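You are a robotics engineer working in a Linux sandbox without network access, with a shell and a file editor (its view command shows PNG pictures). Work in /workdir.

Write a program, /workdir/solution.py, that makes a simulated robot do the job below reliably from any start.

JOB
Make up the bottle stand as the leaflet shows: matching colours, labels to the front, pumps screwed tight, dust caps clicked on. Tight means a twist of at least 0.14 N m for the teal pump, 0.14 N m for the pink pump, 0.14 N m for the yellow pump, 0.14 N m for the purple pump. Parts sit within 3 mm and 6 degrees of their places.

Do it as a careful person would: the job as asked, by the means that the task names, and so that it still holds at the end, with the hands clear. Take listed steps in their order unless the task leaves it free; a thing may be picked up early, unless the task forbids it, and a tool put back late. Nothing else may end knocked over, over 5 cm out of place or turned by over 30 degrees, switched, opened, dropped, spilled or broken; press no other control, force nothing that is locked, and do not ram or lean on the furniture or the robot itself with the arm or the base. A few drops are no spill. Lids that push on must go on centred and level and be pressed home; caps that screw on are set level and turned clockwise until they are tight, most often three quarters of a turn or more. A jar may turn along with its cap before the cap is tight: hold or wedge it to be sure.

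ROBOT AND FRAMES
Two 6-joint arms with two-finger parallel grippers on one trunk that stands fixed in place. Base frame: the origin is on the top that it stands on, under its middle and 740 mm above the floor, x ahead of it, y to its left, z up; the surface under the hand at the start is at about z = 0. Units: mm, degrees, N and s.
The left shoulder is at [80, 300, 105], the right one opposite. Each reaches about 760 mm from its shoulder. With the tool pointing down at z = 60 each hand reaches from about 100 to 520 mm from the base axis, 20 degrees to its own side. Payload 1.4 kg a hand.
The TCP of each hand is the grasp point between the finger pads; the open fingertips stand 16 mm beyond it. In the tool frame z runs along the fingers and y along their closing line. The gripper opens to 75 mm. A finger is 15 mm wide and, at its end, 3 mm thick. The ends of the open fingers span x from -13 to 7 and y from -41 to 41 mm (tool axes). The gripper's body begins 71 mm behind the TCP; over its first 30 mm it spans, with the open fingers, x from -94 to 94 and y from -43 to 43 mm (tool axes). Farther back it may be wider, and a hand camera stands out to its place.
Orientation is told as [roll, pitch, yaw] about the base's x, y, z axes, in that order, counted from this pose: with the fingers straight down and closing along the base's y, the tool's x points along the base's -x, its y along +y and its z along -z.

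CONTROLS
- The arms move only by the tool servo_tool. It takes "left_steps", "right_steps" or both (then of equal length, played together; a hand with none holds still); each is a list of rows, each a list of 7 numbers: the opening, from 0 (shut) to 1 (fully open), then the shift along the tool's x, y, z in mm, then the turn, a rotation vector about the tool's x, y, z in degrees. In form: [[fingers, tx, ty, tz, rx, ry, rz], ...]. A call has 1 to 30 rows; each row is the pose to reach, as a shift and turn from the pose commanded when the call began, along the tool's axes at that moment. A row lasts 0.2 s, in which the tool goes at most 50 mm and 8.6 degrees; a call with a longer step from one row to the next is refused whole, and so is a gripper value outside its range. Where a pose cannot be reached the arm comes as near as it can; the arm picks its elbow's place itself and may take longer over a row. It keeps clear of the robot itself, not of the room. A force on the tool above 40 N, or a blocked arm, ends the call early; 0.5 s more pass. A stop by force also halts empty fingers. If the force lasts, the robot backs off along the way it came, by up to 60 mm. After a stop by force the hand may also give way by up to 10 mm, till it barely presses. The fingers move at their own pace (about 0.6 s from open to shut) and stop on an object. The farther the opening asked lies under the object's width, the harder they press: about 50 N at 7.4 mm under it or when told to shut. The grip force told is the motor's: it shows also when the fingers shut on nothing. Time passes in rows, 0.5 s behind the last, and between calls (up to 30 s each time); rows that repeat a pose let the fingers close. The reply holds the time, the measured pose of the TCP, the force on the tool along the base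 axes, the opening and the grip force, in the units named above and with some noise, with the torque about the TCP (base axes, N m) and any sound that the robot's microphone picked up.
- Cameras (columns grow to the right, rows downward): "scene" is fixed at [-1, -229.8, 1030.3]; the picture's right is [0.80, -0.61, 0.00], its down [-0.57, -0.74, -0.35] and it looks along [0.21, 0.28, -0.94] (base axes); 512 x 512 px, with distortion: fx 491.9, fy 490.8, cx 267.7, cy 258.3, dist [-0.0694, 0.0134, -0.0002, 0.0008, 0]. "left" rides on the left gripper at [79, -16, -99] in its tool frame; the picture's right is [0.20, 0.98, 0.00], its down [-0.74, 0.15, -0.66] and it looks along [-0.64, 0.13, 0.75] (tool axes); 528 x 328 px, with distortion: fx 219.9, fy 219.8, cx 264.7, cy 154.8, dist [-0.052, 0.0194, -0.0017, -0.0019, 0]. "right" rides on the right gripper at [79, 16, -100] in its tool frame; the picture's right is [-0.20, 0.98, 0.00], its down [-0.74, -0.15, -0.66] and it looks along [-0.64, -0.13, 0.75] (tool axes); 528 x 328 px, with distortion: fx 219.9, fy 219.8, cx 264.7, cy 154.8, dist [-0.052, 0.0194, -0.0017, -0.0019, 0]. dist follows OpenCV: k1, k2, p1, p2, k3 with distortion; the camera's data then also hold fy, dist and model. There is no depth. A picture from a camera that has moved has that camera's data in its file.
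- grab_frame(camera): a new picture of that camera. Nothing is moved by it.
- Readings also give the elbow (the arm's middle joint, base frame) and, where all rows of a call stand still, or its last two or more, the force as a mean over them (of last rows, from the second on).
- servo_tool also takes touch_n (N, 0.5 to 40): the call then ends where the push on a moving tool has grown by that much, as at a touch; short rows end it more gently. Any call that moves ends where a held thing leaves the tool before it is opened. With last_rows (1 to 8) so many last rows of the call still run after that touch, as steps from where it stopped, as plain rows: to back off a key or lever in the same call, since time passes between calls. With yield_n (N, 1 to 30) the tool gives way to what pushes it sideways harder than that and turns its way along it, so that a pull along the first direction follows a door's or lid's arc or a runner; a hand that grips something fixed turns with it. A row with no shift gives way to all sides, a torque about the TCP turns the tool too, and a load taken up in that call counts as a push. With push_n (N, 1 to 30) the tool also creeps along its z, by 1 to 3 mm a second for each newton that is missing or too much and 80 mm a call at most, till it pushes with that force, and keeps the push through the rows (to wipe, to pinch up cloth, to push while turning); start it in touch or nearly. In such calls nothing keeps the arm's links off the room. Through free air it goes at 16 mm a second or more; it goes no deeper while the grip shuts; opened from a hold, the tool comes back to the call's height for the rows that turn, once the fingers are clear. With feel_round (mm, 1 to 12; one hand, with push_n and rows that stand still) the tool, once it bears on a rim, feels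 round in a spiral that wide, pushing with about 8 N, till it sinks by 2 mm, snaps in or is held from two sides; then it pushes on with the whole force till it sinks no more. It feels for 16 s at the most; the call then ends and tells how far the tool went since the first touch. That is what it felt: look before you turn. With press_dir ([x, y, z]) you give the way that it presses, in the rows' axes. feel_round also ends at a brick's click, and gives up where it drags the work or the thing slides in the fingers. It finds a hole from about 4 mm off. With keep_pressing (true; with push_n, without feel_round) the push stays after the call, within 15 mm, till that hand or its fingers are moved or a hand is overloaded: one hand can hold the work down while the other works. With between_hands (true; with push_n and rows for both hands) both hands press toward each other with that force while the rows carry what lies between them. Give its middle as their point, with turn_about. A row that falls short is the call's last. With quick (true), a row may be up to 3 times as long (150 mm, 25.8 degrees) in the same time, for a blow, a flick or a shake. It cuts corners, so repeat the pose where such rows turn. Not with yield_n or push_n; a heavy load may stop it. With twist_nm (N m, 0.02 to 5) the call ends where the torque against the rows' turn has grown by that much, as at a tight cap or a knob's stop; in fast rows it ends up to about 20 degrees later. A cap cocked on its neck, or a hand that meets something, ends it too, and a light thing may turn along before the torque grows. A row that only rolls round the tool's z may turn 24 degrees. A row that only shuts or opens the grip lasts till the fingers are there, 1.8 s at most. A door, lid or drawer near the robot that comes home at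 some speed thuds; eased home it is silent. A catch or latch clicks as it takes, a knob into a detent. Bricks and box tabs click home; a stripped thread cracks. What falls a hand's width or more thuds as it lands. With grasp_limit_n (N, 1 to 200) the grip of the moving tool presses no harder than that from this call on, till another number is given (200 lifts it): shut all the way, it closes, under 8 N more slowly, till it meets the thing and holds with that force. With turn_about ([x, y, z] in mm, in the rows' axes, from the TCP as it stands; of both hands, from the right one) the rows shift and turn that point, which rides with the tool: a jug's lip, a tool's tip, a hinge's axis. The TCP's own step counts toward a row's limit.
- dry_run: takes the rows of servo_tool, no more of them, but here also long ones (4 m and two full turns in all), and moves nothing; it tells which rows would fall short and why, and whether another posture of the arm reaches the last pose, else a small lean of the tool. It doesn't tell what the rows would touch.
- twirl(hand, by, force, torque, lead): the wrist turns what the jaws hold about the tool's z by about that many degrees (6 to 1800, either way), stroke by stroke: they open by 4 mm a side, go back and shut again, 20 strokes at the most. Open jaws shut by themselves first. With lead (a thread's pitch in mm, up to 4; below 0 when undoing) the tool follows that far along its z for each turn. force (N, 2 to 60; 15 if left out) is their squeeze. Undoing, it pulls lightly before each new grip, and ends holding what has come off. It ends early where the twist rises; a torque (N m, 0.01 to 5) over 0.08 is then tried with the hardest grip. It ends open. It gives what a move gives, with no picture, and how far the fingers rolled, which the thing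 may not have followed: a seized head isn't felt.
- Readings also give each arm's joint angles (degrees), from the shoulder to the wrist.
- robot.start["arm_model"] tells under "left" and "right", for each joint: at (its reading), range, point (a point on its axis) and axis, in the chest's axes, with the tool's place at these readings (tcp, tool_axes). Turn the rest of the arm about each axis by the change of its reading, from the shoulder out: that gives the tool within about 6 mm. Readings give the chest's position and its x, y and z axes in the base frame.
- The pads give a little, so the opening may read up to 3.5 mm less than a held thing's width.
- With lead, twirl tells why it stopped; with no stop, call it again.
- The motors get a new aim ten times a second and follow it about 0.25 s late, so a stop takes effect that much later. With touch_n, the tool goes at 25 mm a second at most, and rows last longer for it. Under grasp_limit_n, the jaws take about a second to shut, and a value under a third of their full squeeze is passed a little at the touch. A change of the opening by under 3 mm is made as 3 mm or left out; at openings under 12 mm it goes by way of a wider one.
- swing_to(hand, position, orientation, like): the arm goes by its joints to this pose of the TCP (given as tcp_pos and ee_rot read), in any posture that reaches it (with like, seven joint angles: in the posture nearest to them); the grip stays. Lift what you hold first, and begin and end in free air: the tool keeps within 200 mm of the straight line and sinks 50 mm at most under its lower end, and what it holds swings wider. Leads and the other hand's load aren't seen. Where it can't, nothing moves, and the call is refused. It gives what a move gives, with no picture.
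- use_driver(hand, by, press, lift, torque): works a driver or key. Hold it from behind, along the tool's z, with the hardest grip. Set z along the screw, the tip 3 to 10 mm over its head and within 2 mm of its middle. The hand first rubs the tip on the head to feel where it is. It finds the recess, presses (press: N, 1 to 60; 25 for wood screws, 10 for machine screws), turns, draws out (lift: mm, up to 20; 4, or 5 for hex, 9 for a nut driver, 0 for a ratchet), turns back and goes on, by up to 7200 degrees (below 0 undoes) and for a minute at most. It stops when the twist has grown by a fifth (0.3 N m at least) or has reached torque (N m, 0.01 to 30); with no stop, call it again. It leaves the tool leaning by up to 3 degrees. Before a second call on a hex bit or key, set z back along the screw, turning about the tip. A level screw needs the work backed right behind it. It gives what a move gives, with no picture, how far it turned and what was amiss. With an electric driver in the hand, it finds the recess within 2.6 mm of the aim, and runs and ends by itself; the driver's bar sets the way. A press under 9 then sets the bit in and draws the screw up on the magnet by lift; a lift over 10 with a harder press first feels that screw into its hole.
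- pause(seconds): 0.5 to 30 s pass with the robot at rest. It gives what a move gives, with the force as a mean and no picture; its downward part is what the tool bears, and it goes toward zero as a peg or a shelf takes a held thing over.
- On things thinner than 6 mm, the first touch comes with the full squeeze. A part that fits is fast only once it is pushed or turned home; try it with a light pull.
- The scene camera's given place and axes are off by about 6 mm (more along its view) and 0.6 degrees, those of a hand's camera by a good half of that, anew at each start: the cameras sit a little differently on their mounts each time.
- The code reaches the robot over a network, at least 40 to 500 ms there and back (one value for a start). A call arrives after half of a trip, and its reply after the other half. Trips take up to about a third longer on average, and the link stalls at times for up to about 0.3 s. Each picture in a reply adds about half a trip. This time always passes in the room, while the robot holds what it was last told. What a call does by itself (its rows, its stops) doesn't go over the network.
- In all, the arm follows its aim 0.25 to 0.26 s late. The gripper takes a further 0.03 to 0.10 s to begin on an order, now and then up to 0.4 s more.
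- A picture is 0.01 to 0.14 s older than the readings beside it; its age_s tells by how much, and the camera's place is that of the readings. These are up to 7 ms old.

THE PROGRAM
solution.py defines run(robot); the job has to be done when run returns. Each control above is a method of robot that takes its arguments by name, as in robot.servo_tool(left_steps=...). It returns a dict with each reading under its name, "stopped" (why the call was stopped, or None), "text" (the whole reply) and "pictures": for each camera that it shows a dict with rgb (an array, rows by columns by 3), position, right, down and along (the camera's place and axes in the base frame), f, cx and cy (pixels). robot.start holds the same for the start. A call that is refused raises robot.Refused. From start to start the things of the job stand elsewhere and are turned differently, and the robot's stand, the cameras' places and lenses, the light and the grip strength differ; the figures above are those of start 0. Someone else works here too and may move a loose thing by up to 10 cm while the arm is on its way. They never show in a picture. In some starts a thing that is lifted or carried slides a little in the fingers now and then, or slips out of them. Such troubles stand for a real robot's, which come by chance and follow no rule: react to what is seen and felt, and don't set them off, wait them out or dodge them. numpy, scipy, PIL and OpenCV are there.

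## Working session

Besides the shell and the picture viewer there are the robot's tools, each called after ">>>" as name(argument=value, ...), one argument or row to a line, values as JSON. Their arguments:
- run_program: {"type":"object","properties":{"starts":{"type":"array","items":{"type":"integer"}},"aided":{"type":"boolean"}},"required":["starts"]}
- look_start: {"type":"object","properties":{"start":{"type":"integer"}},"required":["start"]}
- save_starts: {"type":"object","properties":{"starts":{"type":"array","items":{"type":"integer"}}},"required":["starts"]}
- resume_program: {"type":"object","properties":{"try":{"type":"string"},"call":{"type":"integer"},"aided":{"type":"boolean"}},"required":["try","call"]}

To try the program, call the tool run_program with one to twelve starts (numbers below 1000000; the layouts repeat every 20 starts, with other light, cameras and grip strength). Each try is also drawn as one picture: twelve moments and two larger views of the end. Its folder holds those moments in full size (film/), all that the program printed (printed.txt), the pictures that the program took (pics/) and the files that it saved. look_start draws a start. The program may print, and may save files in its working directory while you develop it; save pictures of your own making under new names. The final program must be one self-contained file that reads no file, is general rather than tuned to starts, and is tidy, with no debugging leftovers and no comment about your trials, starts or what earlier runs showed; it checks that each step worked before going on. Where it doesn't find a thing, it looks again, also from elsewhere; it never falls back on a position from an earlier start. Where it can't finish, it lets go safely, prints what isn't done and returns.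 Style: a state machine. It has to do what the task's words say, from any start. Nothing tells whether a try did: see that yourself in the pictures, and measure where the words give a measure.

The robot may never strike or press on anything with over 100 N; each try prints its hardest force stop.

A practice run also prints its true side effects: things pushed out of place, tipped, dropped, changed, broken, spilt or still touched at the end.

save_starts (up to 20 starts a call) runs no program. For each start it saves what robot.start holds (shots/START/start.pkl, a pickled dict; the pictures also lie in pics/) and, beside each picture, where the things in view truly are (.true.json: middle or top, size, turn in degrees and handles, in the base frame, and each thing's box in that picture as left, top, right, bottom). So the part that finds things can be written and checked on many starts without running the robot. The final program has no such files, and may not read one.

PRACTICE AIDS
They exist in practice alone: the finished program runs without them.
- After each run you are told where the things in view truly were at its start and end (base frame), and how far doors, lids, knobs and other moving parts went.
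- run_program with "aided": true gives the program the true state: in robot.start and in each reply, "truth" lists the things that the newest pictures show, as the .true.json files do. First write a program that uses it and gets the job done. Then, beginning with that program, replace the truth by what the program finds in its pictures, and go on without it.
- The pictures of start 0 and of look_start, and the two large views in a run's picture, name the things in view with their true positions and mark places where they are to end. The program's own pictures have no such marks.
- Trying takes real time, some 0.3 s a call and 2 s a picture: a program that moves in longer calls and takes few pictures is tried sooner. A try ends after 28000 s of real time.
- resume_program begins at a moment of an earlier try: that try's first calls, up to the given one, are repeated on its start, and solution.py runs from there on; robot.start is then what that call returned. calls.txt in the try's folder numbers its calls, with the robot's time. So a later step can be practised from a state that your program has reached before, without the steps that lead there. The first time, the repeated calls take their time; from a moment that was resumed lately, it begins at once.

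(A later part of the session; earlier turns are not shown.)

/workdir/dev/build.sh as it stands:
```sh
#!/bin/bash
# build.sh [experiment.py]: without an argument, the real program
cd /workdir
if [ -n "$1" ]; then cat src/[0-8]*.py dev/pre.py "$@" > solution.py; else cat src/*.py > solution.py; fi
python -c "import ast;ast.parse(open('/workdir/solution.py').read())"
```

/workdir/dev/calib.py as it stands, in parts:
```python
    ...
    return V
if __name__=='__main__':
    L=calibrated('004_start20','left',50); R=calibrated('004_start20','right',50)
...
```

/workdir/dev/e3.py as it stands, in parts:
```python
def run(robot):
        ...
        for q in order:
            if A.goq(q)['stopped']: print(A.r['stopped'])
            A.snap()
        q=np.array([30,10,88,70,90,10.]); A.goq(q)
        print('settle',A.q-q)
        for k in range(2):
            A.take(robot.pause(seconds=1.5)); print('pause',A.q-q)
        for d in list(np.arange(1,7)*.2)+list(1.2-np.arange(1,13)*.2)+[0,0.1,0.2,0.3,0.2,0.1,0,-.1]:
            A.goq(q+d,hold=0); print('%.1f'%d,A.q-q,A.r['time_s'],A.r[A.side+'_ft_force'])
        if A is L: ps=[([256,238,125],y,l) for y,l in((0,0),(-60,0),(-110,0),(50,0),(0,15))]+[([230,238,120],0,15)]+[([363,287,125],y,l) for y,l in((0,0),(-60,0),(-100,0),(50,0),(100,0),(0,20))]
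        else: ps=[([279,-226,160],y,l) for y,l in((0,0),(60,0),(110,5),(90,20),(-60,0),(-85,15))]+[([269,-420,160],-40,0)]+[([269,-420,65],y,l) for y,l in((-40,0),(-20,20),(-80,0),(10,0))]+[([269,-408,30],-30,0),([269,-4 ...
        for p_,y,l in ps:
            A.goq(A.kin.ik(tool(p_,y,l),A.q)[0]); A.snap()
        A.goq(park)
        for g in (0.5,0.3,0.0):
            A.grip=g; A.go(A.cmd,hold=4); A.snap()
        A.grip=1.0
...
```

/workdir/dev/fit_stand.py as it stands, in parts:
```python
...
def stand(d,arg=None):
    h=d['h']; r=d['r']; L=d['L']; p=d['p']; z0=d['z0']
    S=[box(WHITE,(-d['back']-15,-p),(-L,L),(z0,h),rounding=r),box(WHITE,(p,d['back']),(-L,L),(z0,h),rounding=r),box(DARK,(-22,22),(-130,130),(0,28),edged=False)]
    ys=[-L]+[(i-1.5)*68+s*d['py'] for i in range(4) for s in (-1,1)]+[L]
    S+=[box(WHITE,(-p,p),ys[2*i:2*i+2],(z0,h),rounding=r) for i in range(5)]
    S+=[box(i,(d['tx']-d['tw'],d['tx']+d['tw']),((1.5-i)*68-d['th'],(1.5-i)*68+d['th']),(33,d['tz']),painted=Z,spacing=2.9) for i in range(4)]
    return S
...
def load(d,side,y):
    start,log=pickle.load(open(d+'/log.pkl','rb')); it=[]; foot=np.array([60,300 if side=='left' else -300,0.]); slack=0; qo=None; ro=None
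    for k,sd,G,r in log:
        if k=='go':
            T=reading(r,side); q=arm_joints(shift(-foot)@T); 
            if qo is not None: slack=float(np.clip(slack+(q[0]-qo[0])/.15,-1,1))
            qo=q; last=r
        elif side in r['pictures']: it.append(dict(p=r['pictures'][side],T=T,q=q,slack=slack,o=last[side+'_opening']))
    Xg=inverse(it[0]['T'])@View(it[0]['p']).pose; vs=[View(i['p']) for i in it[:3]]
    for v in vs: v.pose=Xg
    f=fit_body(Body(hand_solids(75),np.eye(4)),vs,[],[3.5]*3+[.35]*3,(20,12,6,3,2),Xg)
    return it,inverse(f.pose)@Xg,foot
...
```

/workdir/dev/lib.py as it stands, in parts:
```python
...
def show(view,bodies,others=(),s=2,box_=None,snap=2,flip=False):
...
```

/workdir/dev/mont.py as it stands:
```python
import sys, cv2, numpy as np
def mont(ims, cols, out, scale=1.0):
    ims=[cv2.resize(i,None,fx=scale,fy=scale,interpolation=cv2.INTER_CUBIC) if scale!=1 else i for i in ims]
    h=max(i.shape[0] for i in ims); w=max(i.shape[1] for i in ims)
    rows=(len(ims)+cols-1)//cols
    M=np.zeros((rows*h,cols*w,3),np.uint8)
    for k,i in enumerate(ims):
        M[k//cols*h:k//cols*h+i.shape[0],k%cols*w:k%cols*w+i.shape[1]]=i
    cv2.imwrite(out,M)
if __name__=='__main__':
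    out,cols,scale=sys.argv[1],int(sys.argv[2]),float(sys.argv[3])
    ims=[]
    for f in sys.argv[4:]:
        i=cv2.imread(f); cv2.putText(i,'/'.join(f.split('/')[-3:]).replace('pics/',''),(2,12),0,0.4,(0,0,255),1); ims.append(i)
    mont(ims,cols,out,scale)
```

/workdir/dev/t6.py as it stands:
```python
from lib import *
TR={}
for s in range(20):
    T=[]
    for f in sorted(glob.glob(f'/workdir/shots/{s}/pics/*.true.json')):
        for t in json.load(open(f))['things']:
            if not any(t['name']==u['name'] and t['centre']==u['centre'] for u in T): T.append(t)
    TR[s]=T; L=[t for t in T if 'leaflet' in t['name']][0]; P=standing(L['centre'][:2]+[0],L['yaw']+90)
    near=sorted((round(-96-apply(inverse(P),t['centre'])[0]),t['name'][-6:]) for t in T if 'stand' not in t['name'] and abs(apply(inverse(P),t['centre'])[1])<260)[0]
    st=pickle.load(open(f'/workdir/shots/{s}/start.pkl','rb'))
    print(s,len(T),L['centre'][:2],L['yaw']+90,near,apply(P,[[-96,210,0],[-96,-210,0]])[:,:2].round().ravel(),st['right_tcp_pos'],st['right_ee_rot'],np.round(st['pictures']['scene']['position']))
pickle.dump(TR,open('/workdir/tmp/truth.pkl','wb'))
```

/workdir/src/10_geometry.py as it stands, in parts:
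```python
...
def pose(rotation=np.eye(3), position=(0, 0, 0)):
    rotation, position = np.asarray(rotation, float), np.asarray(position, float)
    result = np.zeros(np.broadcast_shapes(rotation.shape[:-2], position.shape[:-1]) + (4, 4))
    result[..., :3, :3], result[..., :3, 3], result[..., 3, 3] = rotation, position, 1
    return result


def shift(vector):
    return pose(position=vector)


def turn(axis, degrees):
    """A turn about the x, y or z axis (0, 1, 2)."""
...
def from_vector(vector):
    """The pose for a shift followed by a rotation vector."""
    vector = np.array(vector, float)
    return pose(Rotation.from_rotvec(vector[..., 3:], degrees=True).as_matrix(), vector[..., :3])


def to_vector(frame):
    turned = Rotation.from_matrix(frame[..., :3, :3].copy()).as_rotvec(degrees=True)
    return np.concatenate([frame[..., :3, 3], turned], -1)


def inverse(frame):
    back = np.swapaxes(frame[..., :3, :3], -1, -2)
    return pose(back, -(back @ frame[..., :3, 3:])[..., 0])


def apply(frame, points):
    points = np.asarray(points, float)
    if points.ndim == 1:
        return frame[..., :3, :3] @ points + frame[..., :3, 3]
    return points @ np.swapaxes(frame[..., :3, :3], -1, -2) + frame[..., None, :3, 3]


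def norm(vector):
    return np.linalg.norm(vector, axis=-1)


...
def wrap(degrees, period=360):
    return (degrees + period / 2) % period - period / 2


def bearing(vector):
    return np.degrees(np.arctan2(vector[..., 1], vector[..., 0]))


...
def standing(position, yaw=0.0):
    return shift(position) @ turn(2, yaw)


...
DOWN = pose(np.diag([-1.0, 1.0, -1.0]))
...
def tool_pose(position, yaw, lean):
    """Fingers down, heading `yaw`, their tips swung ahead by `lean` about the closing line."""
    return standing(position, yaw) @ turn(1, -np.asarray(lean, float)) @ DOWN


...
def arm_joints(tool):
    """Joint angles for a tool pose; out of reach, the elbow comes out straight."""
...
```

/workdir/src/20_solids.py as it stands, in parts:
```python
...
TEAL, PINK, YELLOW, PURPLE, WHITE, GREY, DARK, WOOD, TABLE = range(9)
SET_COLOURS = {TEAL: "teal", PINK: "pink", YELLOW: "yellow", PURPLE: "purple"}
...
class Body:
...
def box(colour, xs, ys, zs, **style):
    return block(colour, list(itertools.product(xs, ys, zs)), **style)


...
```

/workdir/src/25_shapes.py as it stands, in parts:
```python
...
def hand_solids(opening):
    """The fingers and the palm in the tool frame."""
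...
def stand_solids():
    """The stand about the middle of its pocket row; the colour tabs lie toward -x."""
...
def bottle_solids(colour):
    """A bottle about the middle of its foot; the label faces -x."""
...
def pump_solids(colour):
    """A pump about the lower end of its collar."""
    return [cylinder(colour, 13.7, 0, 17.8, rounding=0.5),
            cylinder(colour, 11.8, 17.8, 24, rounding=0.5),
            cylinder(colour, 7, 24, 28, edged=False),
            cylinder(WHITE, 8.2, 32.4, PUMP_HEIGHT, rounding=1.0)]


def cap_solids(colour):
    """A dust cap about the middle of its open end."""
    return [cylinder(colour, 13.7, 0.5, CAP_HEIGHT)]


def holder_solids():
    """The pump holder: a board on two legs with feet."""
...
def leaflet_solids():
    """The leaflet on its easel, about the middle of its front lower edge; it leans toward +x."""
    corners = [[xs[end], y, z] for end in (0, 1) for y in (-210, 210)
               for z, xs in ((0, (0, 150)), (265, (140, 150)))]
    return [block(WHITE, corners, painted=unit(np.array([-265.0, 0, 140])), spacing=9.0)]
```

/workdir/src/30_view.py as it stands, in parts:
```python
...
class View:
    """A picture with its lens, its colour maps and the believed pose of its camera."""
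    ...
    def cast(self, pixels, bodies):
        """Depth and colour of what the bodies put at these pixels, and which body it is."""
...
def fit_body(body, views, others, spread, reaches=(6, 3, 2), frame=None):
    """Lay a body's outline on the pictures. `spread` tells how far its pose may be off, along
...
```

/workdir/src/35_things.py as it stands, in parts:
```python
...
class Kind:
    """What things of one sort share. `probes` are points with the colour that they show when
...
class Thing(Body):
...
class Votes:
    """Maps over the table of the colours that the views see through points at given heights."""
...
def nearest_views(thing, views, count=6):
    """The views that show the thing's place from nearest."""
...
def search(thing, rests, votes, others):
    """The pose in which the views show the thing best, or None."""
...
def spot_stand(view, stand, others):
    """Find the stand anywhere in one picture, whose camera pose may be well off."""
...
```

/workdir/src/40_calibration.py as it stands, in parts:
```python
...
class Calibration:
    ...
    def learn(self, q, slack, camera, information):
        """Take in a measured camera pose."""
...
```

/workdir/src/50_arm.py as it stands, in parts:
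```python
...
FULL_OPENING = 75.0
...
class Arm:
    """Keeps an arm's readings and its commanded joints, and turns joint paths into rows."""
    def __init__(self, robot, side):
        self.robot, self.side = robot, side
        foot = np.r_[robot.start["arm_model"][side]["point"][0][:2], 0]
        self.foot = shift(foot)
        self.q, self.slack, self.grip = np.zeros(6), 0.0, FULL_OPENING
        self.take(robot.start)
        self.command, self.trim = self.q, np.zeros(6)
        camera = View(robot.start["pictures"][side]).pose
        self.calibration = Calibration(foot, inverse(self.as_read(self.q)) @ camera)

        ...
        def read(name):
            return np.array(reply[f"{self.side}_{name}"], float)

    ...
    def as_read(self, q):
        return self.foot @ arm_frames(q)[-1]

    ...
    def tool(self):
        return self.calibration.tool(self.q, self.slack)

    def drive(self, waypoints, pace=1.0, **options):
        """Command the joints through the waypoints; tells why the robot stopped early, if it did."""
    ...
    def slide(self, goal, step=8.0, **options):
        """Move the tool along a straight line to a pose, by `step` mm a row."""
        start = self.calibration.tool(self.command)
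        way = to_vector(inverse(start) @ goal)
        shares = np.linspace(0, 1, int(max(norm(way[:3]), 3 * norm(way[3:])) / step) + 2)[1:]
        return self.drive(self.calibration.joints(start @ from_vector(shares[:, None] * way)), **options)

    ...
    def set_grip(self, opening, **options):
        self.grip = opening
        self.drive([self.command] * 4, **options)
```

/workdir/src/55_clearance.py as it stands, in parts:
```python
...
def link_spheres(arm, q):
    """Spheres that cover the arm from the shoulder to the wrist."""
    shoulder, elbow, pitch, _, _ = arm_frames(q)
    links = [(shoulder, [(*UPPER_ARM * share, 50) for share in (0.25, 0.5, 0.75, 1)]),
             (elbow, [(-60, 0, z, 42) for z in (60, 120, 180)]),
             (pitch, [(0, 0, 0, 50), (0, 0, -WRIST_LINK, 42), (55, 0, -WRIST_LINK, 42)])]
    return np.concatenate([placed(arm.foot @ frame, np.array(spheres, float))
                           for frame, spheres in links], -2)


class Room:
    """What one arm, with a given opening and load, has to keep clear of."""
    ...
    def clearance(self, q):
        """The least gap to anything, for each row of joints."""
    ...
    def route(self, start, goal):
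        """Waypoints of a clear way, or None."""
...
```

```bash
cd /workdir && cat > src/60_cell.py <<'E'
# ---------------------------------------------------------------------------
# The work cell: both arms and what is known of the table
# ---------------------------------------------------------------------------

class Setback(Exception):
    """A step did not work out."""


class HandView(View):
    """A hand camera's picture, with the readings at which it was taken."""

    def __init__(self, arm):
        super().__init__(arm.robot.grab_frame(camera=arm.side)["pictures"][arm.side])
        self.arm, self.q, self.slack = arm, arm.q, arm.slack
        self.given_mount = inverse(arm.as_read(arm.q)) @ self.pose
        self.robot_parts = [Body(hand_solids(round(arm.opening)), arm.tool)]
        self.refresh()

    def refresh(self):
        """Place the camera by the arm's latest calibration."""
        self.tool = self.robot_parts[0].pose = self.arm.calibration.tool(self.q, self.slack)
        self.pose = self.tool @ self.arm.calibration.mount


def levelled(frame):
    return standing(frame[:3, 3] * [1, 1, 0], bearing(frame[:3, 0]))


class Cell:
    """Looks, travels and keeps track of where the things are."""

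    UNSEEN = Body([box(DARK, (100, 900), (-900, 900), (0, 128), edged=False),
                   box(DARK, (480, 900), (-900, 900), (0, 280), edged=False)], np.eye(4))

    def __init__(self, robot):
        self.robot = robot
        self.arms = [Arm(robot, "left"), Arm(robot, "right")]
        self.stand = Body(stand_solids(), None)
        self.leaflet = Thing(leaflet_solids(), None, LEAFLET, WHITE)
        self.holder = Thing(holder_solids(), None, HOLDER, WOOD)
        self.bottles = [Thing(bottle_solids(colour), None, BOTTLE, colour) for colour in SET_COLOURS]
        self.pumps = [Thing(pump_solids(colour), None, PUMP, colour) for colour in SET_COLOURS]
        self.caps = [Thing(cap_solids(GREY), None, CAP, GREY) for _ in SET_COLOURS]
        self.things = [self.leaflet, *self.bottles, *self.pumps, self.holder, *self.caps]
        self.surveyed = False

    def known(self, *without):
        """All bodies whose place is known, but for those given."""
        return [body for body in (self.stand, *self.things)
                if body.pose is not None and body not in without]

    def other(self, arm):
        return self.arms[arm is self.arms[0]]

    def room(self, arm, opening, without=(), load=None, hold=None):
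        bodies = self.known(load, *without) if self.surveyed else [self.UNSEEN]
        return Room(arm, self.other(arm), bodies, opening, load, hold)

    # Moving about

    def travel(self, arm, goal):
        """Go to these joint angles by a clear way."""
        waypoints = self.room(arm, arm.opening, load=arm.load, hold=arm.hold).route(arm.q, goal)
        if waypoints is None:
            raise Setback(f"no clear way for the {arm.side} arm")
        stopped = arm.drive([q + arm.trim for q in (*waypoints, goal, goal)], 0.7 if arm.load else 1.0)
        if stopped:
            raise Setback(f"the {arm.side} arm was stopped: {stopped}")

    @staticmethod
    def lookout(heading, roll=0.0, lean=18.0):
        """Joints that hold the hand high and near the arm's foot."""
        q = arm_joints(tool_pose((190, 0, 178 + 1.2 * lean), 0, lean))
        return q + [heading, 0, 0, 0, 0, roll]

    def park(self, arm):
        home = self.lookout(30 * np.sign(arm.foot[1, 3]))
        if abs(arm.q - home).max() > 4:
            self.travel(arm, home)

    # Looking

    def look(self, arm):
        view = HandView(arm)
        self.sight_stand(view)
        return view

    def sight_stand(self, view):
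        """Correct the arm's calibration by the stand, where the view shows it."""
        calibration, others, fit = view.arm.calibration, self.known(self.stand), None
        view.refresh()
        doubt = calibration.doubt(view.q)
        if doubt[3:].max() < 1:
            fit = fit_body(self.stand, [view], others, 5 * doubt, (6, 4, 2, 2), view.pose)
        if fit is None or fit.support < 0.65:
            fit = None if self.surveyed else spot_stand(view, self.stand, others)
        if fit is not None and fit.matched > 50:
            camera = self.stand.pose @ inverse(fit.pose) @ view.pose
            if (abs(to_vector(inverse(view.pose) @ camera)) < 6 * doubt + [8, 8, 8, 2, 2, 2]).all():
                calibration.learn(view.q, view.slack, camera, fit.information)
                view.refresh()

    def sweep(self, arm):
        """Pictures of the table all round one arm."""
        poses = np.array([self.lookout(heading) for heading in (70, 35, 0, -35, -70)]
                         + [self.lookout(heading, 105, 5) for heading in (-60, -15, 30)]
                         + [self.lookout(heading, -105, 5) for heading in (-30, 15, 60)])
        self.park(self.other(arm))
        arm.set_grip(FULL_OPENING)
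        views = []
        for q in poses[self.room(arm, FULL_OPENING).clearance(poses) > TRAVEL_CLEARANCE]:
            self.travel(arm, q)
            views.append(HandView(arm))
        return views

    @staticmethod
    def find_mount(arm, views):
        """Find where the camera truly sits on the hand, from the outline of the fingers."""
        given = views[0].given_mount
        for view in views:
            view.pose, view.robot_parts[0].pose = given, shift(-1000 * Z)
        fingers = Body(hand_solids(round(arm.opening)), np.eye(4))
        fit = fit_body(fingers, views, [], (3.5, 3.5, 3.5, 0.35, 0.35, 0.35), (20, 12, 6, 3, 2), given)
        arm.calibration.mount = inverse(fit.pose) @ given
        for view in views:
            view.refresh()

    def find_stand(self, views):
        """Place the stand by the picture that shows it best; all else is then measured from it."""
        fits = [spot_stand(view, self.stand, []) for view in views]
        fits = [(fit.matched * (1 if isinstance(view, HandView) else 10), fit.pose)
                for view, fit in zip(views, fits) if fit is not None and abs(fit.pose[2, 3]) < 70]
        if not fits:
            raise Setback("the stand is not to be seen")
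        self.stand.pose = levelled(max(fits, key=lambda entry: entry[0])[1])

    def calibrate(self, arm, count=11):
        """Look at the stand from postures that differ as much as can be."""
        self.park(self.other(arm))
        poses = np.random.default_rng(0).uniform([-85, -45, 45, -20, -28, -110],
                                                 [85, 55, 150, 85, 28, 110], (30000, 6))
        tools = arm.calibration.tool(poses)
        poses = poses[(abs(tools[:, 2, 3] - 200) < 35) & (tools[:, 2, 2] < -0.8)]
        poses = poses[self.room(arm, FULL_OPENING).clearance(poses) > TRAVEL_CLEARANCE + 8]
        top = apply(self.stand.pose, np.mgrid[-50:40:3j, -135:135:8j, 34:35].reshape(3, -1).T)
        local = apply(inverse(arm.calibration.tool(poses) @ arm.calibration.mount), top)
        across, down = (local[..., axis] / np.maximum(local[..., 2], 1) for axis in (0, 1))
        shown = ((abs(across) < 1.1) & (down > -0.68) & (down < np.where(abs(across) < 0.2, 0.35, -0.15)))
        poses = poses[np.argsort(-np.minimum(shown.mean(1), 0.7), kind="stable")[:120]]
        chosen, views = [arm.q], []
        for _ in range(count):
            gaps = norm((poses[:, None] - np.array(chosen)) * [1, 1, 1, 1, 1.5, 0.7])
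            chosen.append(poses[gaps.min(1).argmax()])
        for q in sorted(chosen[1:], key=lambda q: q[5]):
            self.travel(arm, q)
            views.append(self.look(arm))
        return views

    def find_things(self, views, things):
        """Place these things by the views; tells which of them were not found."""
        for view in views:
            view.refresh()
        votes = Votes(views)
        for thing in things:
            thing.pose = search(thing, thing.kind.rests, votes, self.known(thing))
        return [thing for thing in things if thing.pose is None]

    def survey(self):
        for arm in self.arms:
            arm.slide(shift(45 * Z) @ arm.tool @ turn(1, -10), 20)
        views = []
        for arm in self.arms:
            seen = self.sweep(arm)
            self.find_mount(arm, seen)
            views += seen
        self.find_stand([View(self.robot.grab_frame(camera="scene")["pictures"]["scene"]), *views])
        for view in nearest_views(self.stand, views, len(views)):
            self.sight_stand(view)
        for arm in reversed(self.arms):
            views += self.calibrate(arm)
        self.views = views
        missing = self.find_things(views, self.things)
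        self.surveyed = True
        return missing


E
python - <<'E'
s=open('/workdir/src/50_arm.py').read()
s=s.replace("        camera = View(","        self.load = self.hold = None        # the part in the fingers and its pose in the tool frame\n        camera = View(")
open('/workdir/src/50_arm.py','w').write(s)
s=open('/workdir/dev/t6.py').read()
s=s[:s.index("; L=[t")]+"\npickle.dump(TR,open('/workdir/tmp/truth.pkl','wb'))\n"
open('/workdir/dev/t6.py','w').write(s)
E
cd dev; python t6.py; cd ..
cat > dev/pre.py <<'E'
import pickle, time, traceback
np.set_printoptions(precision=2,suppress=True,linewidth=200)
class Recorder:
    def __init__(s,robot): s.r=robot; s.start=robot.start; s.Refused=robot.Refused; s.log=[]
    def __getattr__(s,n):
        def f(**k):
            r=getattr(s.r,n)(**k); s.log.append((n,k,r)); return r
        return f
    def save(s): pickle.dump((s.start,s.log),open('log.pkl','wb'))
def run(robot):
    rec=Recorder(robot)
    try: main(rec)
    except Exception: print(traceback.format_exc()[-900:])
    rec.save()
E
cat > dev/e5.py <<'E'
def main(robot):
    t=time.process_time(); c=Cell(robot); m=c.survey(); print('missing',[x.name for x in m],[len(a.calibration.sightings) for a in c.arms],time.process_time()-t)
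E
dev/build.sh dev/e5.py
```

```text
(no output)
```

>>> run_program(
  starts=[0],
  aided=true,
)

```text
start 0: the program ran to its end; ended at 3 s after 2 calls; force stops 0; side effects: none; picture: runs/006_start0/film.png
truly, at the start (base frame, mm): teal refill bottle middle [330.0, 377.0, 43.0], turned -25.0 degrees; pink refill bottle middle [256.0, 238.0, 43.0], turned -88.0 degrees; yellow refill bottle middle [190.0, 383.0, 43.0], turned -96.0 degrees; purple refill bottle middle [363.0, 287.0, 43.0], turned 54.0 degrees; teal pump middle [334.0, -226.0, 69.0], turned -90.0 degrees; pink pump middle [224.0, -226.0, 69.0], turned -90.0 degrees; dust cap middle [170.0, -368.0, 17.0], turned 100.0 degrees; yellow pump middle [389.0, -226.0, 69.0], turned -90.0 degrees; dust cap middle [430.0, -325.0, 17.0], turned -112.0 degrees; purple pump middle [279.0, -226.0, 69.0], turned -90.0 degrees; dust cap middle [269.0, -408.0, 17.0], turned -108.0 degrees; pump holder middle [306.0, -226.0, 38.0], turned 0.0 degrees; bottle stand middle [312.0, 50.0, 17.0], turned -90.0 degrees; bottle stand leaflet middle [607.0, -12.0, 133.0], turned -97.0 degrees
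truly, at the end (base frame, mm): teal refill bottle middle [330.0, 377.0, 43.0], turned -25.0 degrees; pink refill bottle middle [256.0, 238.0, 43.0], turned -88.0 degrees; yellow refill bottle middle [190.0, 383.0, 43.0], turned -96.0 degrees; purple refill bottle middle [363.0, 287.0, 43.0], turned 54.0 degrees; teal pump middle [334.0, -226.0, 69.0], turned -90.0 degrees; pink pump middle [224.0, -226.0, 69.0], turned -90.0 degrees; dust cap middle [170.0, -368.0, 17.0], turned 100.0 degrees; yellow pump middle [389.0, -226.0, 69.0], turned -90.0 degrees; dust cap middle [430.0, -325.0, 17.0], turned -112.0 degrees; purple pump middle [279.0, -226.0, 69.0], turned -90.0 degrees; dust cap middle [269.0, -408.0, 17.0], turned -108.0 degrees; pump holder middle [306.0, -226.0, 38.0], turned 0.0 degrees; bottle stand middle [312.0, 50.0, 17.0], turned -90.0 degrees; bottle stand leaflet middle [607.0, -12.0, 133.0], turned -97.0 degrees
Traceback (most recent call last):
  File "solution.py", line 1222, in run
    try: main(rec)
         ~~~~^^^^^
  File "solution.py", line 1226, in main
    t=time.process_time(); c=Cell(robot); m=c.survey(); print('missing',[x.name for x in m],[len(a.calibration.sightings) for a in c.arms],time.process_time()-t)
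                                            ~~~~~~~~^^
  File "solution.py", line 1197, in survey
    seen = self.sweep(arm)
  File "solution.py", line 1132, in sweep
    self.park(self.other(arm))
    ~~~~~~~~~^^^^^^^^^^^^^^^^^
  File "solution.py", line 1103, in park
    self.travel(arm, home)
    ~~~~~~~~~~~^^^^^^^^^^^
  File "solution.py", line 1089, in travel
    raise Setback(f"no clear way for the {arm.side} arm")
<run_path>.Setback: no clear way for the right arm
```

```bash
cd /workdir/dev && cat > mock.py <<'E'
from lib import *
TR=pickle.load(open('/workdir/tmp/truth.pkl','rb'))
CID={v:k for k,v in SET_COLOURS.items()}
def true_things(T):
    out=[]
    for t in T:
        n=t['name']; P=standing(t['centre'][:2]+[0],t['yaw']+90); c=CID.get(n.split()[0])
        if 'leaflet' in n: out.append(Thing(leaflet_solids(),P@shift(-96*X),LEAFLET,WHITE))
        elif 'stand' in n: out.append(Thing(stand_solids(),P@shift(7.7*X),Kind('stand',[],[]),WHITE))
        elif 'holder' in n: out.append(Thing(holder_solids(),P@turn(2,-90),HOLDER,WOOD))
        elif 'bottle' in n: out.append(Thing(bottle_solids(c),P,BOTTLE,c))
        elif 'pump' in n: out.append(Thing(pump_solids(c),P@shift(76*Z),PUMP,c))
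        elif 'cap' in n: out.append(Thing(cap_solids(GREY),P,CAP,GREY))
    return out
RGB=np.array([(40,130,125),(220,120,140),(215,175,50),(95,65,150),(215,212,205),(135,148,158),(45,45,45),(150,110,70),(92,112,140)],float)
class Mock:
    class Refused(Exception): pass
    def __init__(s,n):
        s.start=pickle.load(open(f'/workdir/shots/{n}/start.pkl','rb')); s.things=true_things(TR[n]); rng=np.random.default_rng(n); s.calls=0; s.pics=0; s.t=0
        s.cmd={};s.cal={};s.given={};s.open={}
        for side in ('left','right'):
            a=Arm(s,side); s.cmd[side]=a.as_read(a.q); s.given[side]=a.calibration.mount; s.open[side]=75.
            c=a.calibration; c.values[:6]+=rng.normal(0,[.5,.5,.5,2.5,1.5,2.5]); c.values[13:16]+=rng.normal(0,[8,3,2]); c.mount=c.mount@from_vector(rng.normal(0,[3,3,3,.2,.2,.2])); s.cal[side]=c
    def tool(s,side): c=s.cal[side]; return c.tool(arm_joints(inverse(c.foot)@s.cmd[side]))
    def reply(s,stopped=None):
        r=dict(stopped=stopped,text='',time_s=s.t); s.calls+=1
        for side,T in s.cmd.items():
            r.update({side+'_tcp_pos':T[:3,3],side+'_ee_rot':Rotation.from_matrix((T@DOWN)[:3,:3]).as_euler('xyz',degrees=True),side+'_opening':s.open[side],side+'_ft_force':[0,0,0],side+'_torque':[0,0,0]})
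        return r
    def servo_tool(s,**k):
        for side in s.cmd:
            rows=k.get(side+'_steps')
            if rows:
                assert len(rows)<=30; R=np.array(rows); d=np.diff(np.vstack([0*R[0],R]),axis=0); assert norm(d[:,1:4]).max()<50
                Ts=from_vector(np.vstack([0*R[0],R])[:,1:]); assert norm(to_vector(inverse(Ts[:-1])@Ts[1:])[:,3:]).max()<8.6
                s.cmd[side]=s.cmd[side]@from_vector(rows[-1][1:]); s.open[side]=75*rows[-1][0]; s.t+=.7+.2*len(rows)
        return s.reply()
    def grab_frame(s,camera):
        p=dict(s.start['pictures'][camera]); v=View(p); s.pics+=1
        if camera!='scene':
            G=s.cmd[camera]@s.given[camera]; p.update(right=G[:3,0],down=G[:3,1],along=G[:3,2],position=G[:3,3]); v.pose=s.tool(camera)@s.cal[camera].mount
        px=np.moveaxis(np.mgrid[:v.size[1],:v.size[0]],0,-1)[...,::-1].reshape(-1,2).astype(float)
        d,c,o=v.cast(px,s.things+[Body(hand_solids(round(s.open[a])),s.tool(a)) for a in s.cmd])
        p['rgb']=RGB[c].reshape(v.image.shape).astype(np.uint8); return dict(pictures={camera:p})
class Replay:
    class Refused(Exception): pass
    def __init__(s,d): s.start,s.log=pickle.load(open(glob.glob(f'/workdir/runs/{d}/log.pkl')[0],'rb')); s.i=0
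    def __getattr__(s,n):
        def f(**k):
            if s.i>=len(s.log): raise EOFError('end of log')
            m,kk,r=s.log[s.i]; s.i+=1
            if m!=n: raise EOFError(f'call {s.i}: {n} instead of {m}')
            return r
        return f
def compare(c,true):
    S=[t for t in true if t.kind.name=='stand'][0]; W=S.pose@inverse(c.stand.pose); out=[]
    for t in c.things:
        U=[u for u in true if u.name==t.name]
        if t.pose is None: out.append(t.name+' MISSING'+str(len(U))); continue
        if not U: out.append(t.name+' EXTRA'); continue
        P=W@t.pose; u=min(U,key=lambda u:norm(u.pose[:3,3]-P[:3,3])); e=norm(u.pose[:3,3]-P[:3,3]); a=0 if t.kind.round else wrap(bearing(P[:3,0])-bearing(u.pose[:3,0]),180 if t.kind is HOLDER else 360)
        out.append('%.0f'%e+('' if t.kind.round else '/%.0f'%a))
    return 'anchor %.0f/%.1f '%(norm(S.pose[:3,3]-c.stand.pose[:3,3]),bearing(W[:3,0]))+' '.join(out)
if __name__=='__main__':
    for n in sys.argv[1:]:
        r=Mock(int(n)); c=Cell(r); t=time.time(); c.survey(); print(n,compare(c,r.things),[len(a.calibration.sightings) for a in c.arms],r.calls,r.pics,round(time.time()-t))
E
cat > t7.py <<'E'
from mock import *
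r=Mock(0); c=Cell(r); arm=c.arms[1]; arm.slide(shift(45 * Z) @ arm.tool @ turn(1, -10), 20)
R=c.room(arm,75); h=c.lookout(-30); print(arm.q,h,R.clearance(np.linspace(arm.q,h,12)))
print(R.gap(link_spheres(arm,h)[:,None],R.bodies))
E
python t7.py
```

```text
[ 0.3  17.2  74.11 79.84  0.16 -0.26] [-30.   -21.67 104.17  79.51   0.     0.  ] [-9.95 -8.87 -8.03 -7.44 -7.09 -7.   -7.16 -7.57 -8.23 -9.13 -9.51 -6.21]
[ -6.21  49.67 100.   100.   100.   100.   100.   100.   100.   100.  ]
```

```bash
cd /workdir/dev && sed -i 's/for share in (0.25, 0.5, 0.75, 1)/for share in (0.45, 0.72, 1)/' ../src/55_clearance.py && python t7.py && time python mock.py 0
```

```text
[ 0.3  17.2  74.11 79.84  0.16 -0.26] [-30.   -21.67 104.17  79.51   0.     0.  ] [-0.58 12.79 27.25 41.33 45.63 45.8  45.51 44.77 43.59 41.96 39.9  37.4 ]
[ 37.4 100.  100.  100.  100.  100.  100.  100.  100. ]
0 anchor 2/0.1 4/0 1/5 1/-0 2/1 1/3 2 1 1 2 1/-0 2 2 2 2 [18, 16] 51 43 18
real	0m18.329s
user	0m24.279s
sys	0m0.528s
```

```bash
cd /workdir/dev && (python mock.py 1 2 3 4 5 6 7 8 9 10 2>&1 | tail -12 & python mock.py 11 12 13 14 15 16 17 18 19 2>&1 | tail -12; wait); ./build.sh dev/e5.py
```

```text
16 anchor 19/0.2 68/-0 2/1 1/1 4/-11 5/-6 1 1 1 1 1/0 1 2 2 1 [15, 17] 51 43 36
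17 anchor 12/0.2 11/0 2/-0 1/0 2/0 purple bottle MISSING0 1 1 1 1 1/-0 2 2 3 2 [13, 17] 52 43 32
Traceback (most recent call last):
  File "/workdir/dev/mock.py", line 66, in <module>
    r=Mock(int(n)); c=Cell(r); t=time.time(); c.survey(); print(n,compare(c,r.things),[len(a.calibration.sightings) for a in c.arms],r.calls,r.pics,round(time.time()-t))
                                              ~~~~~~~~^^
  File "/workdir/src/60_cell.py", line 176, in survey
    self.find_stand([View(self.robot.grab_frame(camera="scene")["pictures"]["scene"]), *views])
    ~~~~~~~~~~~~~~~^^^^^^^^^^^^^^^^^^^^^^^^^^^^^^^^^^^^^^^^^^^^^^^^^^^^^^^^^^^^^^^^^^^^^^^^^^^^
  File "/workdir/src/60_cell.py", line 134, in find_stand
    raise Setback("the stand is not to be seen")
lib.Setback: the stand is not to be seen
1 anchor 1/-0.1 50/0 1/-0 6/-14 1/0 6/21 2 2 2 2 1/-0 3 3 2 3 [15, 10] 52 43 40
2 anchor 1/-0.0 75/-0 2/0 7/27 2/-1 1/0 1 1 1 1 1/0 1 1 2 1 [17, 8] 51 43 61
3 anchor 1/-0.1 2/0 3/1 5/30 2/0 11/-130 1 1 0 1 1/-0 2 2 2 3 [15, 17] 51 43 40
4 anchor 1/0.1 1/1 1/-1 1/-0 1/1 5/6 1 1 2 1 1/0 2 2 2 2 [15, 18] 51 43 36
5 anchor 1/0.1 48/-0 3/-0 1/-0 7/41 13/136 1 1 1 1 1/0 2 1 2 5 [16, 15] 51 43 39
6 anchor 2/0.1 142/0 2/-1 2/-0 2/-1 10/-136 1 1 2 1 1/0 1 2 2 1 [17, 16] 51 43 28
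7 anchor 11/0.3 4/-0 2/-1 0/0 11/-154 1/0 1 1 1 1 1/0 1 1 1 2 [19, 5] 53 43 52
8 anchor 9/-0.0 103/-0 2/1 7/161 12/165 2/1 1 1 1 1 1/0 2 1 2 3 [15, 17] 51 43 35
9 anchor 1/0.3 41/-0 2/-0 7/-17 2/-4 1/-0 2 2 2 2 1/0 2 2 2 2 [20, 7] 52 43 22
10 anchor 16/-0.3 152/-0 1/-1 1/-1 1/-1 2/0 1 1 1 1 1/-0 2 2 2 2 [18, 15] 51 43 21
```

>>> run_program(
  starts=[0,4,13],
  aided=true,
)

```text
start 0: the program ran to its end; ended at 161 s after 94 calls; force stops 0; side effects: none; picture: runs/007_start0/film.png
truly, at the start (base frame, mm): teal refill bottle middle [330.0, 377.0, 43.0], turned -25.0 degrees; pink refill bottle middle [256.0, 238.0, 43.0], turned -88.0 degrees; yellow refill bottle middle [190.0, 383.0, 43.0], turned -96.0 degrees; purple refill bottle middle [363.0, 287.0, 43.0], turned 54.0 degrees; teal pump middle [334.0, -226.0, 69.0], turned -90.0 degrees; pink pump middle [224.0, -226.0, 69.0], turned -90.0 degrees; dust cap middle [170.0, -368.0, 17.0], turned 100.0 degrees; yellow pump middle [389.0, -226.0, 69.0], turned -90.0 degrees; dust cap middle [430.0, -325.0, 17.0], turned -112.0 degrees; purple pump middle [279.0, -226.0, 69.0], turned -90.0 degrees; dust cap middle [269.0, -408.0, 17.0], turned -108.0 degrees; pump holder middle [306.0, -226.0, 38.0], turned 0.0 degrees; bottle stand middle [312.0, 50.0, 17.0], turned -90.0 degrees; bottle stand leaflet middle [607.0, -12.0, 133.0], turned -97.0 degrees
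truly, at the end (base frame, mm): teal refill bottle middle [330.0, 377.0, 43.0], turned -25.0 degrees; pink refill bottle middle [256.0, 238.0, 43.0], turned -88.0 degrees; yellow refill bottle middle [190.0, 383.0, 43.0], turned -96.0 degrees; purple refill bottle middle [363.0, 287.0, 43.0], turned 54.0 degrees; teal pump middle [334.0, -226.0, 69.0], turned -90.0 degrees; dust cap middle [250.0, -300.0, 17.0], turned -90.0 degrees; pink pump middle [224.0, -226.0, 69.0], turned -90.0 degrees; yellow pump middle [389.0, -226.0, 69.0], turned -90.0 degrees; dust cap middle [430.0, -325.0, 17.0], turned -112.0 degrees; purple pump middle [279.0, -226.0, 69.0], turned -90.0 degrees; dust cap middle [269.0, -408.0, 17.0], turned -108.0 degrees; pump holder middle [306.0, -226.0, 38.0], turned 0.0 degrees; bottle stand middle [312.0, 50.0, 17.0], turned -90.0 degrees; bottle stand leaflet middle [607.0, -12.0, 133.0], turned -97.0 degrees
missing [] [13, 17] 16.202713871

start 4: the program ran to its end; ended at 151 s after 94 calls; force stops 0; side effects: none; picture: runs/007_start4/film.png
truly, at the start (base frame, mm): teal refill bottle middle [363.0, 204.0, 43.0], turned -38.0 degrees; pink refill bottle middle [138.0, 111.0, 43.0], turned -84.0 degrees; yellow refill bottle middle [214.0, 81.0, 43.0], turned 100.0 degrees; purple refill bottle middle [258.0, 163.0, 43.0], turned -89.0 degrees; teal pump middle [367.0, -368.0, 69.0], turned -88.0 degrees; dust cap middle [163.0, -437.0, 17.0], turned -97.0 degrees; pink pump middle [258.0, -372.0, 69.0], turned -88.0 degrees; dust cap middle [223.0, -490.0, 17.0], turned 133.0 degrees; yellow pump middle [422.0, -366.0, 69.0], turned -88.0 degrees; dust cap middle [403.0, -469.0, 17.0], turned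 -90.0 degrees; purple pump middle [312.0, -370.0, 69.0], turned -88.0 degrees; dust cap middle [323.0, -476.0, 17.0], turned -122.0 degrees; pump holder middle [340.0, -369.0, 38.0], turned 2.0 degrees; bottle stand leaflet middle [522.0, -35.0, 133.0], turned -86.0 degrees; bottle stand middle [312.0, -100.0, 17.0], turned -90.0 degrees
truly, at the end (base frame, mm): teal refill bottle middle [363.0, 204.0, 43.0], turned -38.0 degrees; pink refill bottle middle [138.0, 111.0, 43.0], turned -84.0 degrees; yellow refill bottle middle [214.0, 81.0, 43.0], turned 100.0 degrees; purple refill bottle middle [258.0, 163.0, 43.0], turned -89.0 degrees; teal pump middle [367.0, -368.0, 69.0], turned -88.0 degrees; dust cap middle [163.0, -437.0, 17.0], turned -97.0 degrees; pink pump middle [258.0, -372.0, 69.0], turned -88.0 degrees; dust cap middle [223.0, -490.0, 17.0], turned 133.0 degrees; yellow pump middle [422.0, -366.0, 69.0], turned -88.0 degrees; dust cap middle [403.0, -469.0, 17.0], turned -90.0 degrees; purple pump middle [312.0, -370.0, 69.0], turned -88.0 degrees; dust cap middle [323.0, -476.0, 17.0], turned -122.0 degrees; pump holder middle [340.0, -369.0, 38.0], turned 2.0 degrees; bottle stand middle [312.0, -100.0, 17.0], turned -90.0 degrees; bottle stand leaflet middle [522.0, -35.0, 133.0], turned -86.0 degrees
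missing [] [16, 18] 16.386561613

start 13: the program ran to its end; ended at 174 s after 95 calls; force stops 0; side effects: none; picture: runs/007_start13/film.png
truly, at the start (base frame, mm): teal refill bottle middle [449.0, -67.0, 43.0], turned -53.0 degrees; pink refill bottle middle [122.0, -149.0, 43.0], turned -82.0 degrees; yellow refill bottle middle [163.0, -62.0, 43.0], turned -136.0 degrees; purple refill bottle middle [433.0, -186.0, 43.0], turned -106.0 degrees; teal pump middle [283.0, -540.0, 69.0], turned -103.0 degrees; dust cap middle [240.0, -640.0, 17.0], turned -85.0 degrees; pink pump middle [176.0, -516.0, 69.0], turned -103.0 degrees; dust cap middle [259.0, -693.0, 17.0], turned -103.0 degrees; yellow pump middle [337.0, -552.0, 69.0], turned -103.0 degrees; dust cap middle [420.0, -608.0, 17.0], turned -178.0 degrees; purple pump middle [229.0, -528.0, 69.0], turned -103.0 degrees; dust cap middle [412.0, -715.0, 17.0], turned -67.0 degrees; bottle stand middle [312.0, -300.0, 17.0], turned -90.0 degrees; bottle stand leaflet middle [620.0, -284.0, 133.0], turned -83.0 degrees; pump holder middle [256.0, -534.0, 38.0], turned -13.0 degrees
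truly, at the end (base frame, mm): teal refill bottle middle [449.0, -67.0, 43.0], turned -53.0 degrees; pink refill bottle middle [122.0, -149.0, 43.0], turned -82.0 degrees; yellow refill bottle middle [163.0, -62.0, 43.0], turned -136.0 degrees; purple refill bottle middle [433.0, -186.0, 43.0], turned -106.0 degrees; teal pump middle [283.0, -540.0, 69.0], turned -103.0 degrees; dust cap middle [240.0, -640.0, 17.0], turned -85.0 degrees; pink pump middle [176.0, -516.0, 69.0], turned -103.0 degrees; dust cap middle [259.0, -693.0, 17.0], turned -103.0 degrees; yellow pump middle [337.0, -552.0, 69.0], turned -103.0 degrees; dust cap middle [420.0, -608.0, 17.0], turned -178.0 degrees; purple pump middle [229.0, -528.0, 69.0], turned -103.0 degrees; dust cap middle [412.0, -715.0, 17.0], turned -67.0 degrees; pump holder middle [256.0, -534.0, 38.0], turned -13.0 degrees; bottle stand middle [312.0, -300.0, 17.0], turned -90.0 degrees; bottle stand leaflet middle [620.0, -284.0, 133.0], turned -83.0 degrees
missing [] [10, 20] 17.528960136000002
```

```bash
cd /workdir/dev && cat > t8.py <<'E'
from mock import *
for n in sys.argv[1:]:
    r=Replay('007_start'+n); c=Cell(r); c.survey(); print(n,compare(c,true_things(TR[int(n)])))
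mont([show(v,c.known(),s=1,flip=True,snap=0) for v in c.views[:10]+c.views[-11:-1]],4,'/workdir/tmp/a.png')
E
python t8.py 4 13 0
```

```text
4 anchor 10/-0.2 2/-0 12/-166 1/-1 1/-0 12/156 1 0 1 1 1/-0 1 0 1 1
13 anchor 6/0.4 46/-0 4/8 2/7 1/-180 8/120 1 1 1 1 1/0 0 0 2 2
0 anchor 9/-0.1 2/-1 9/116 1/-0 1/-179 1/2 1 0 1 0 1/-0 1 104 1 351
```

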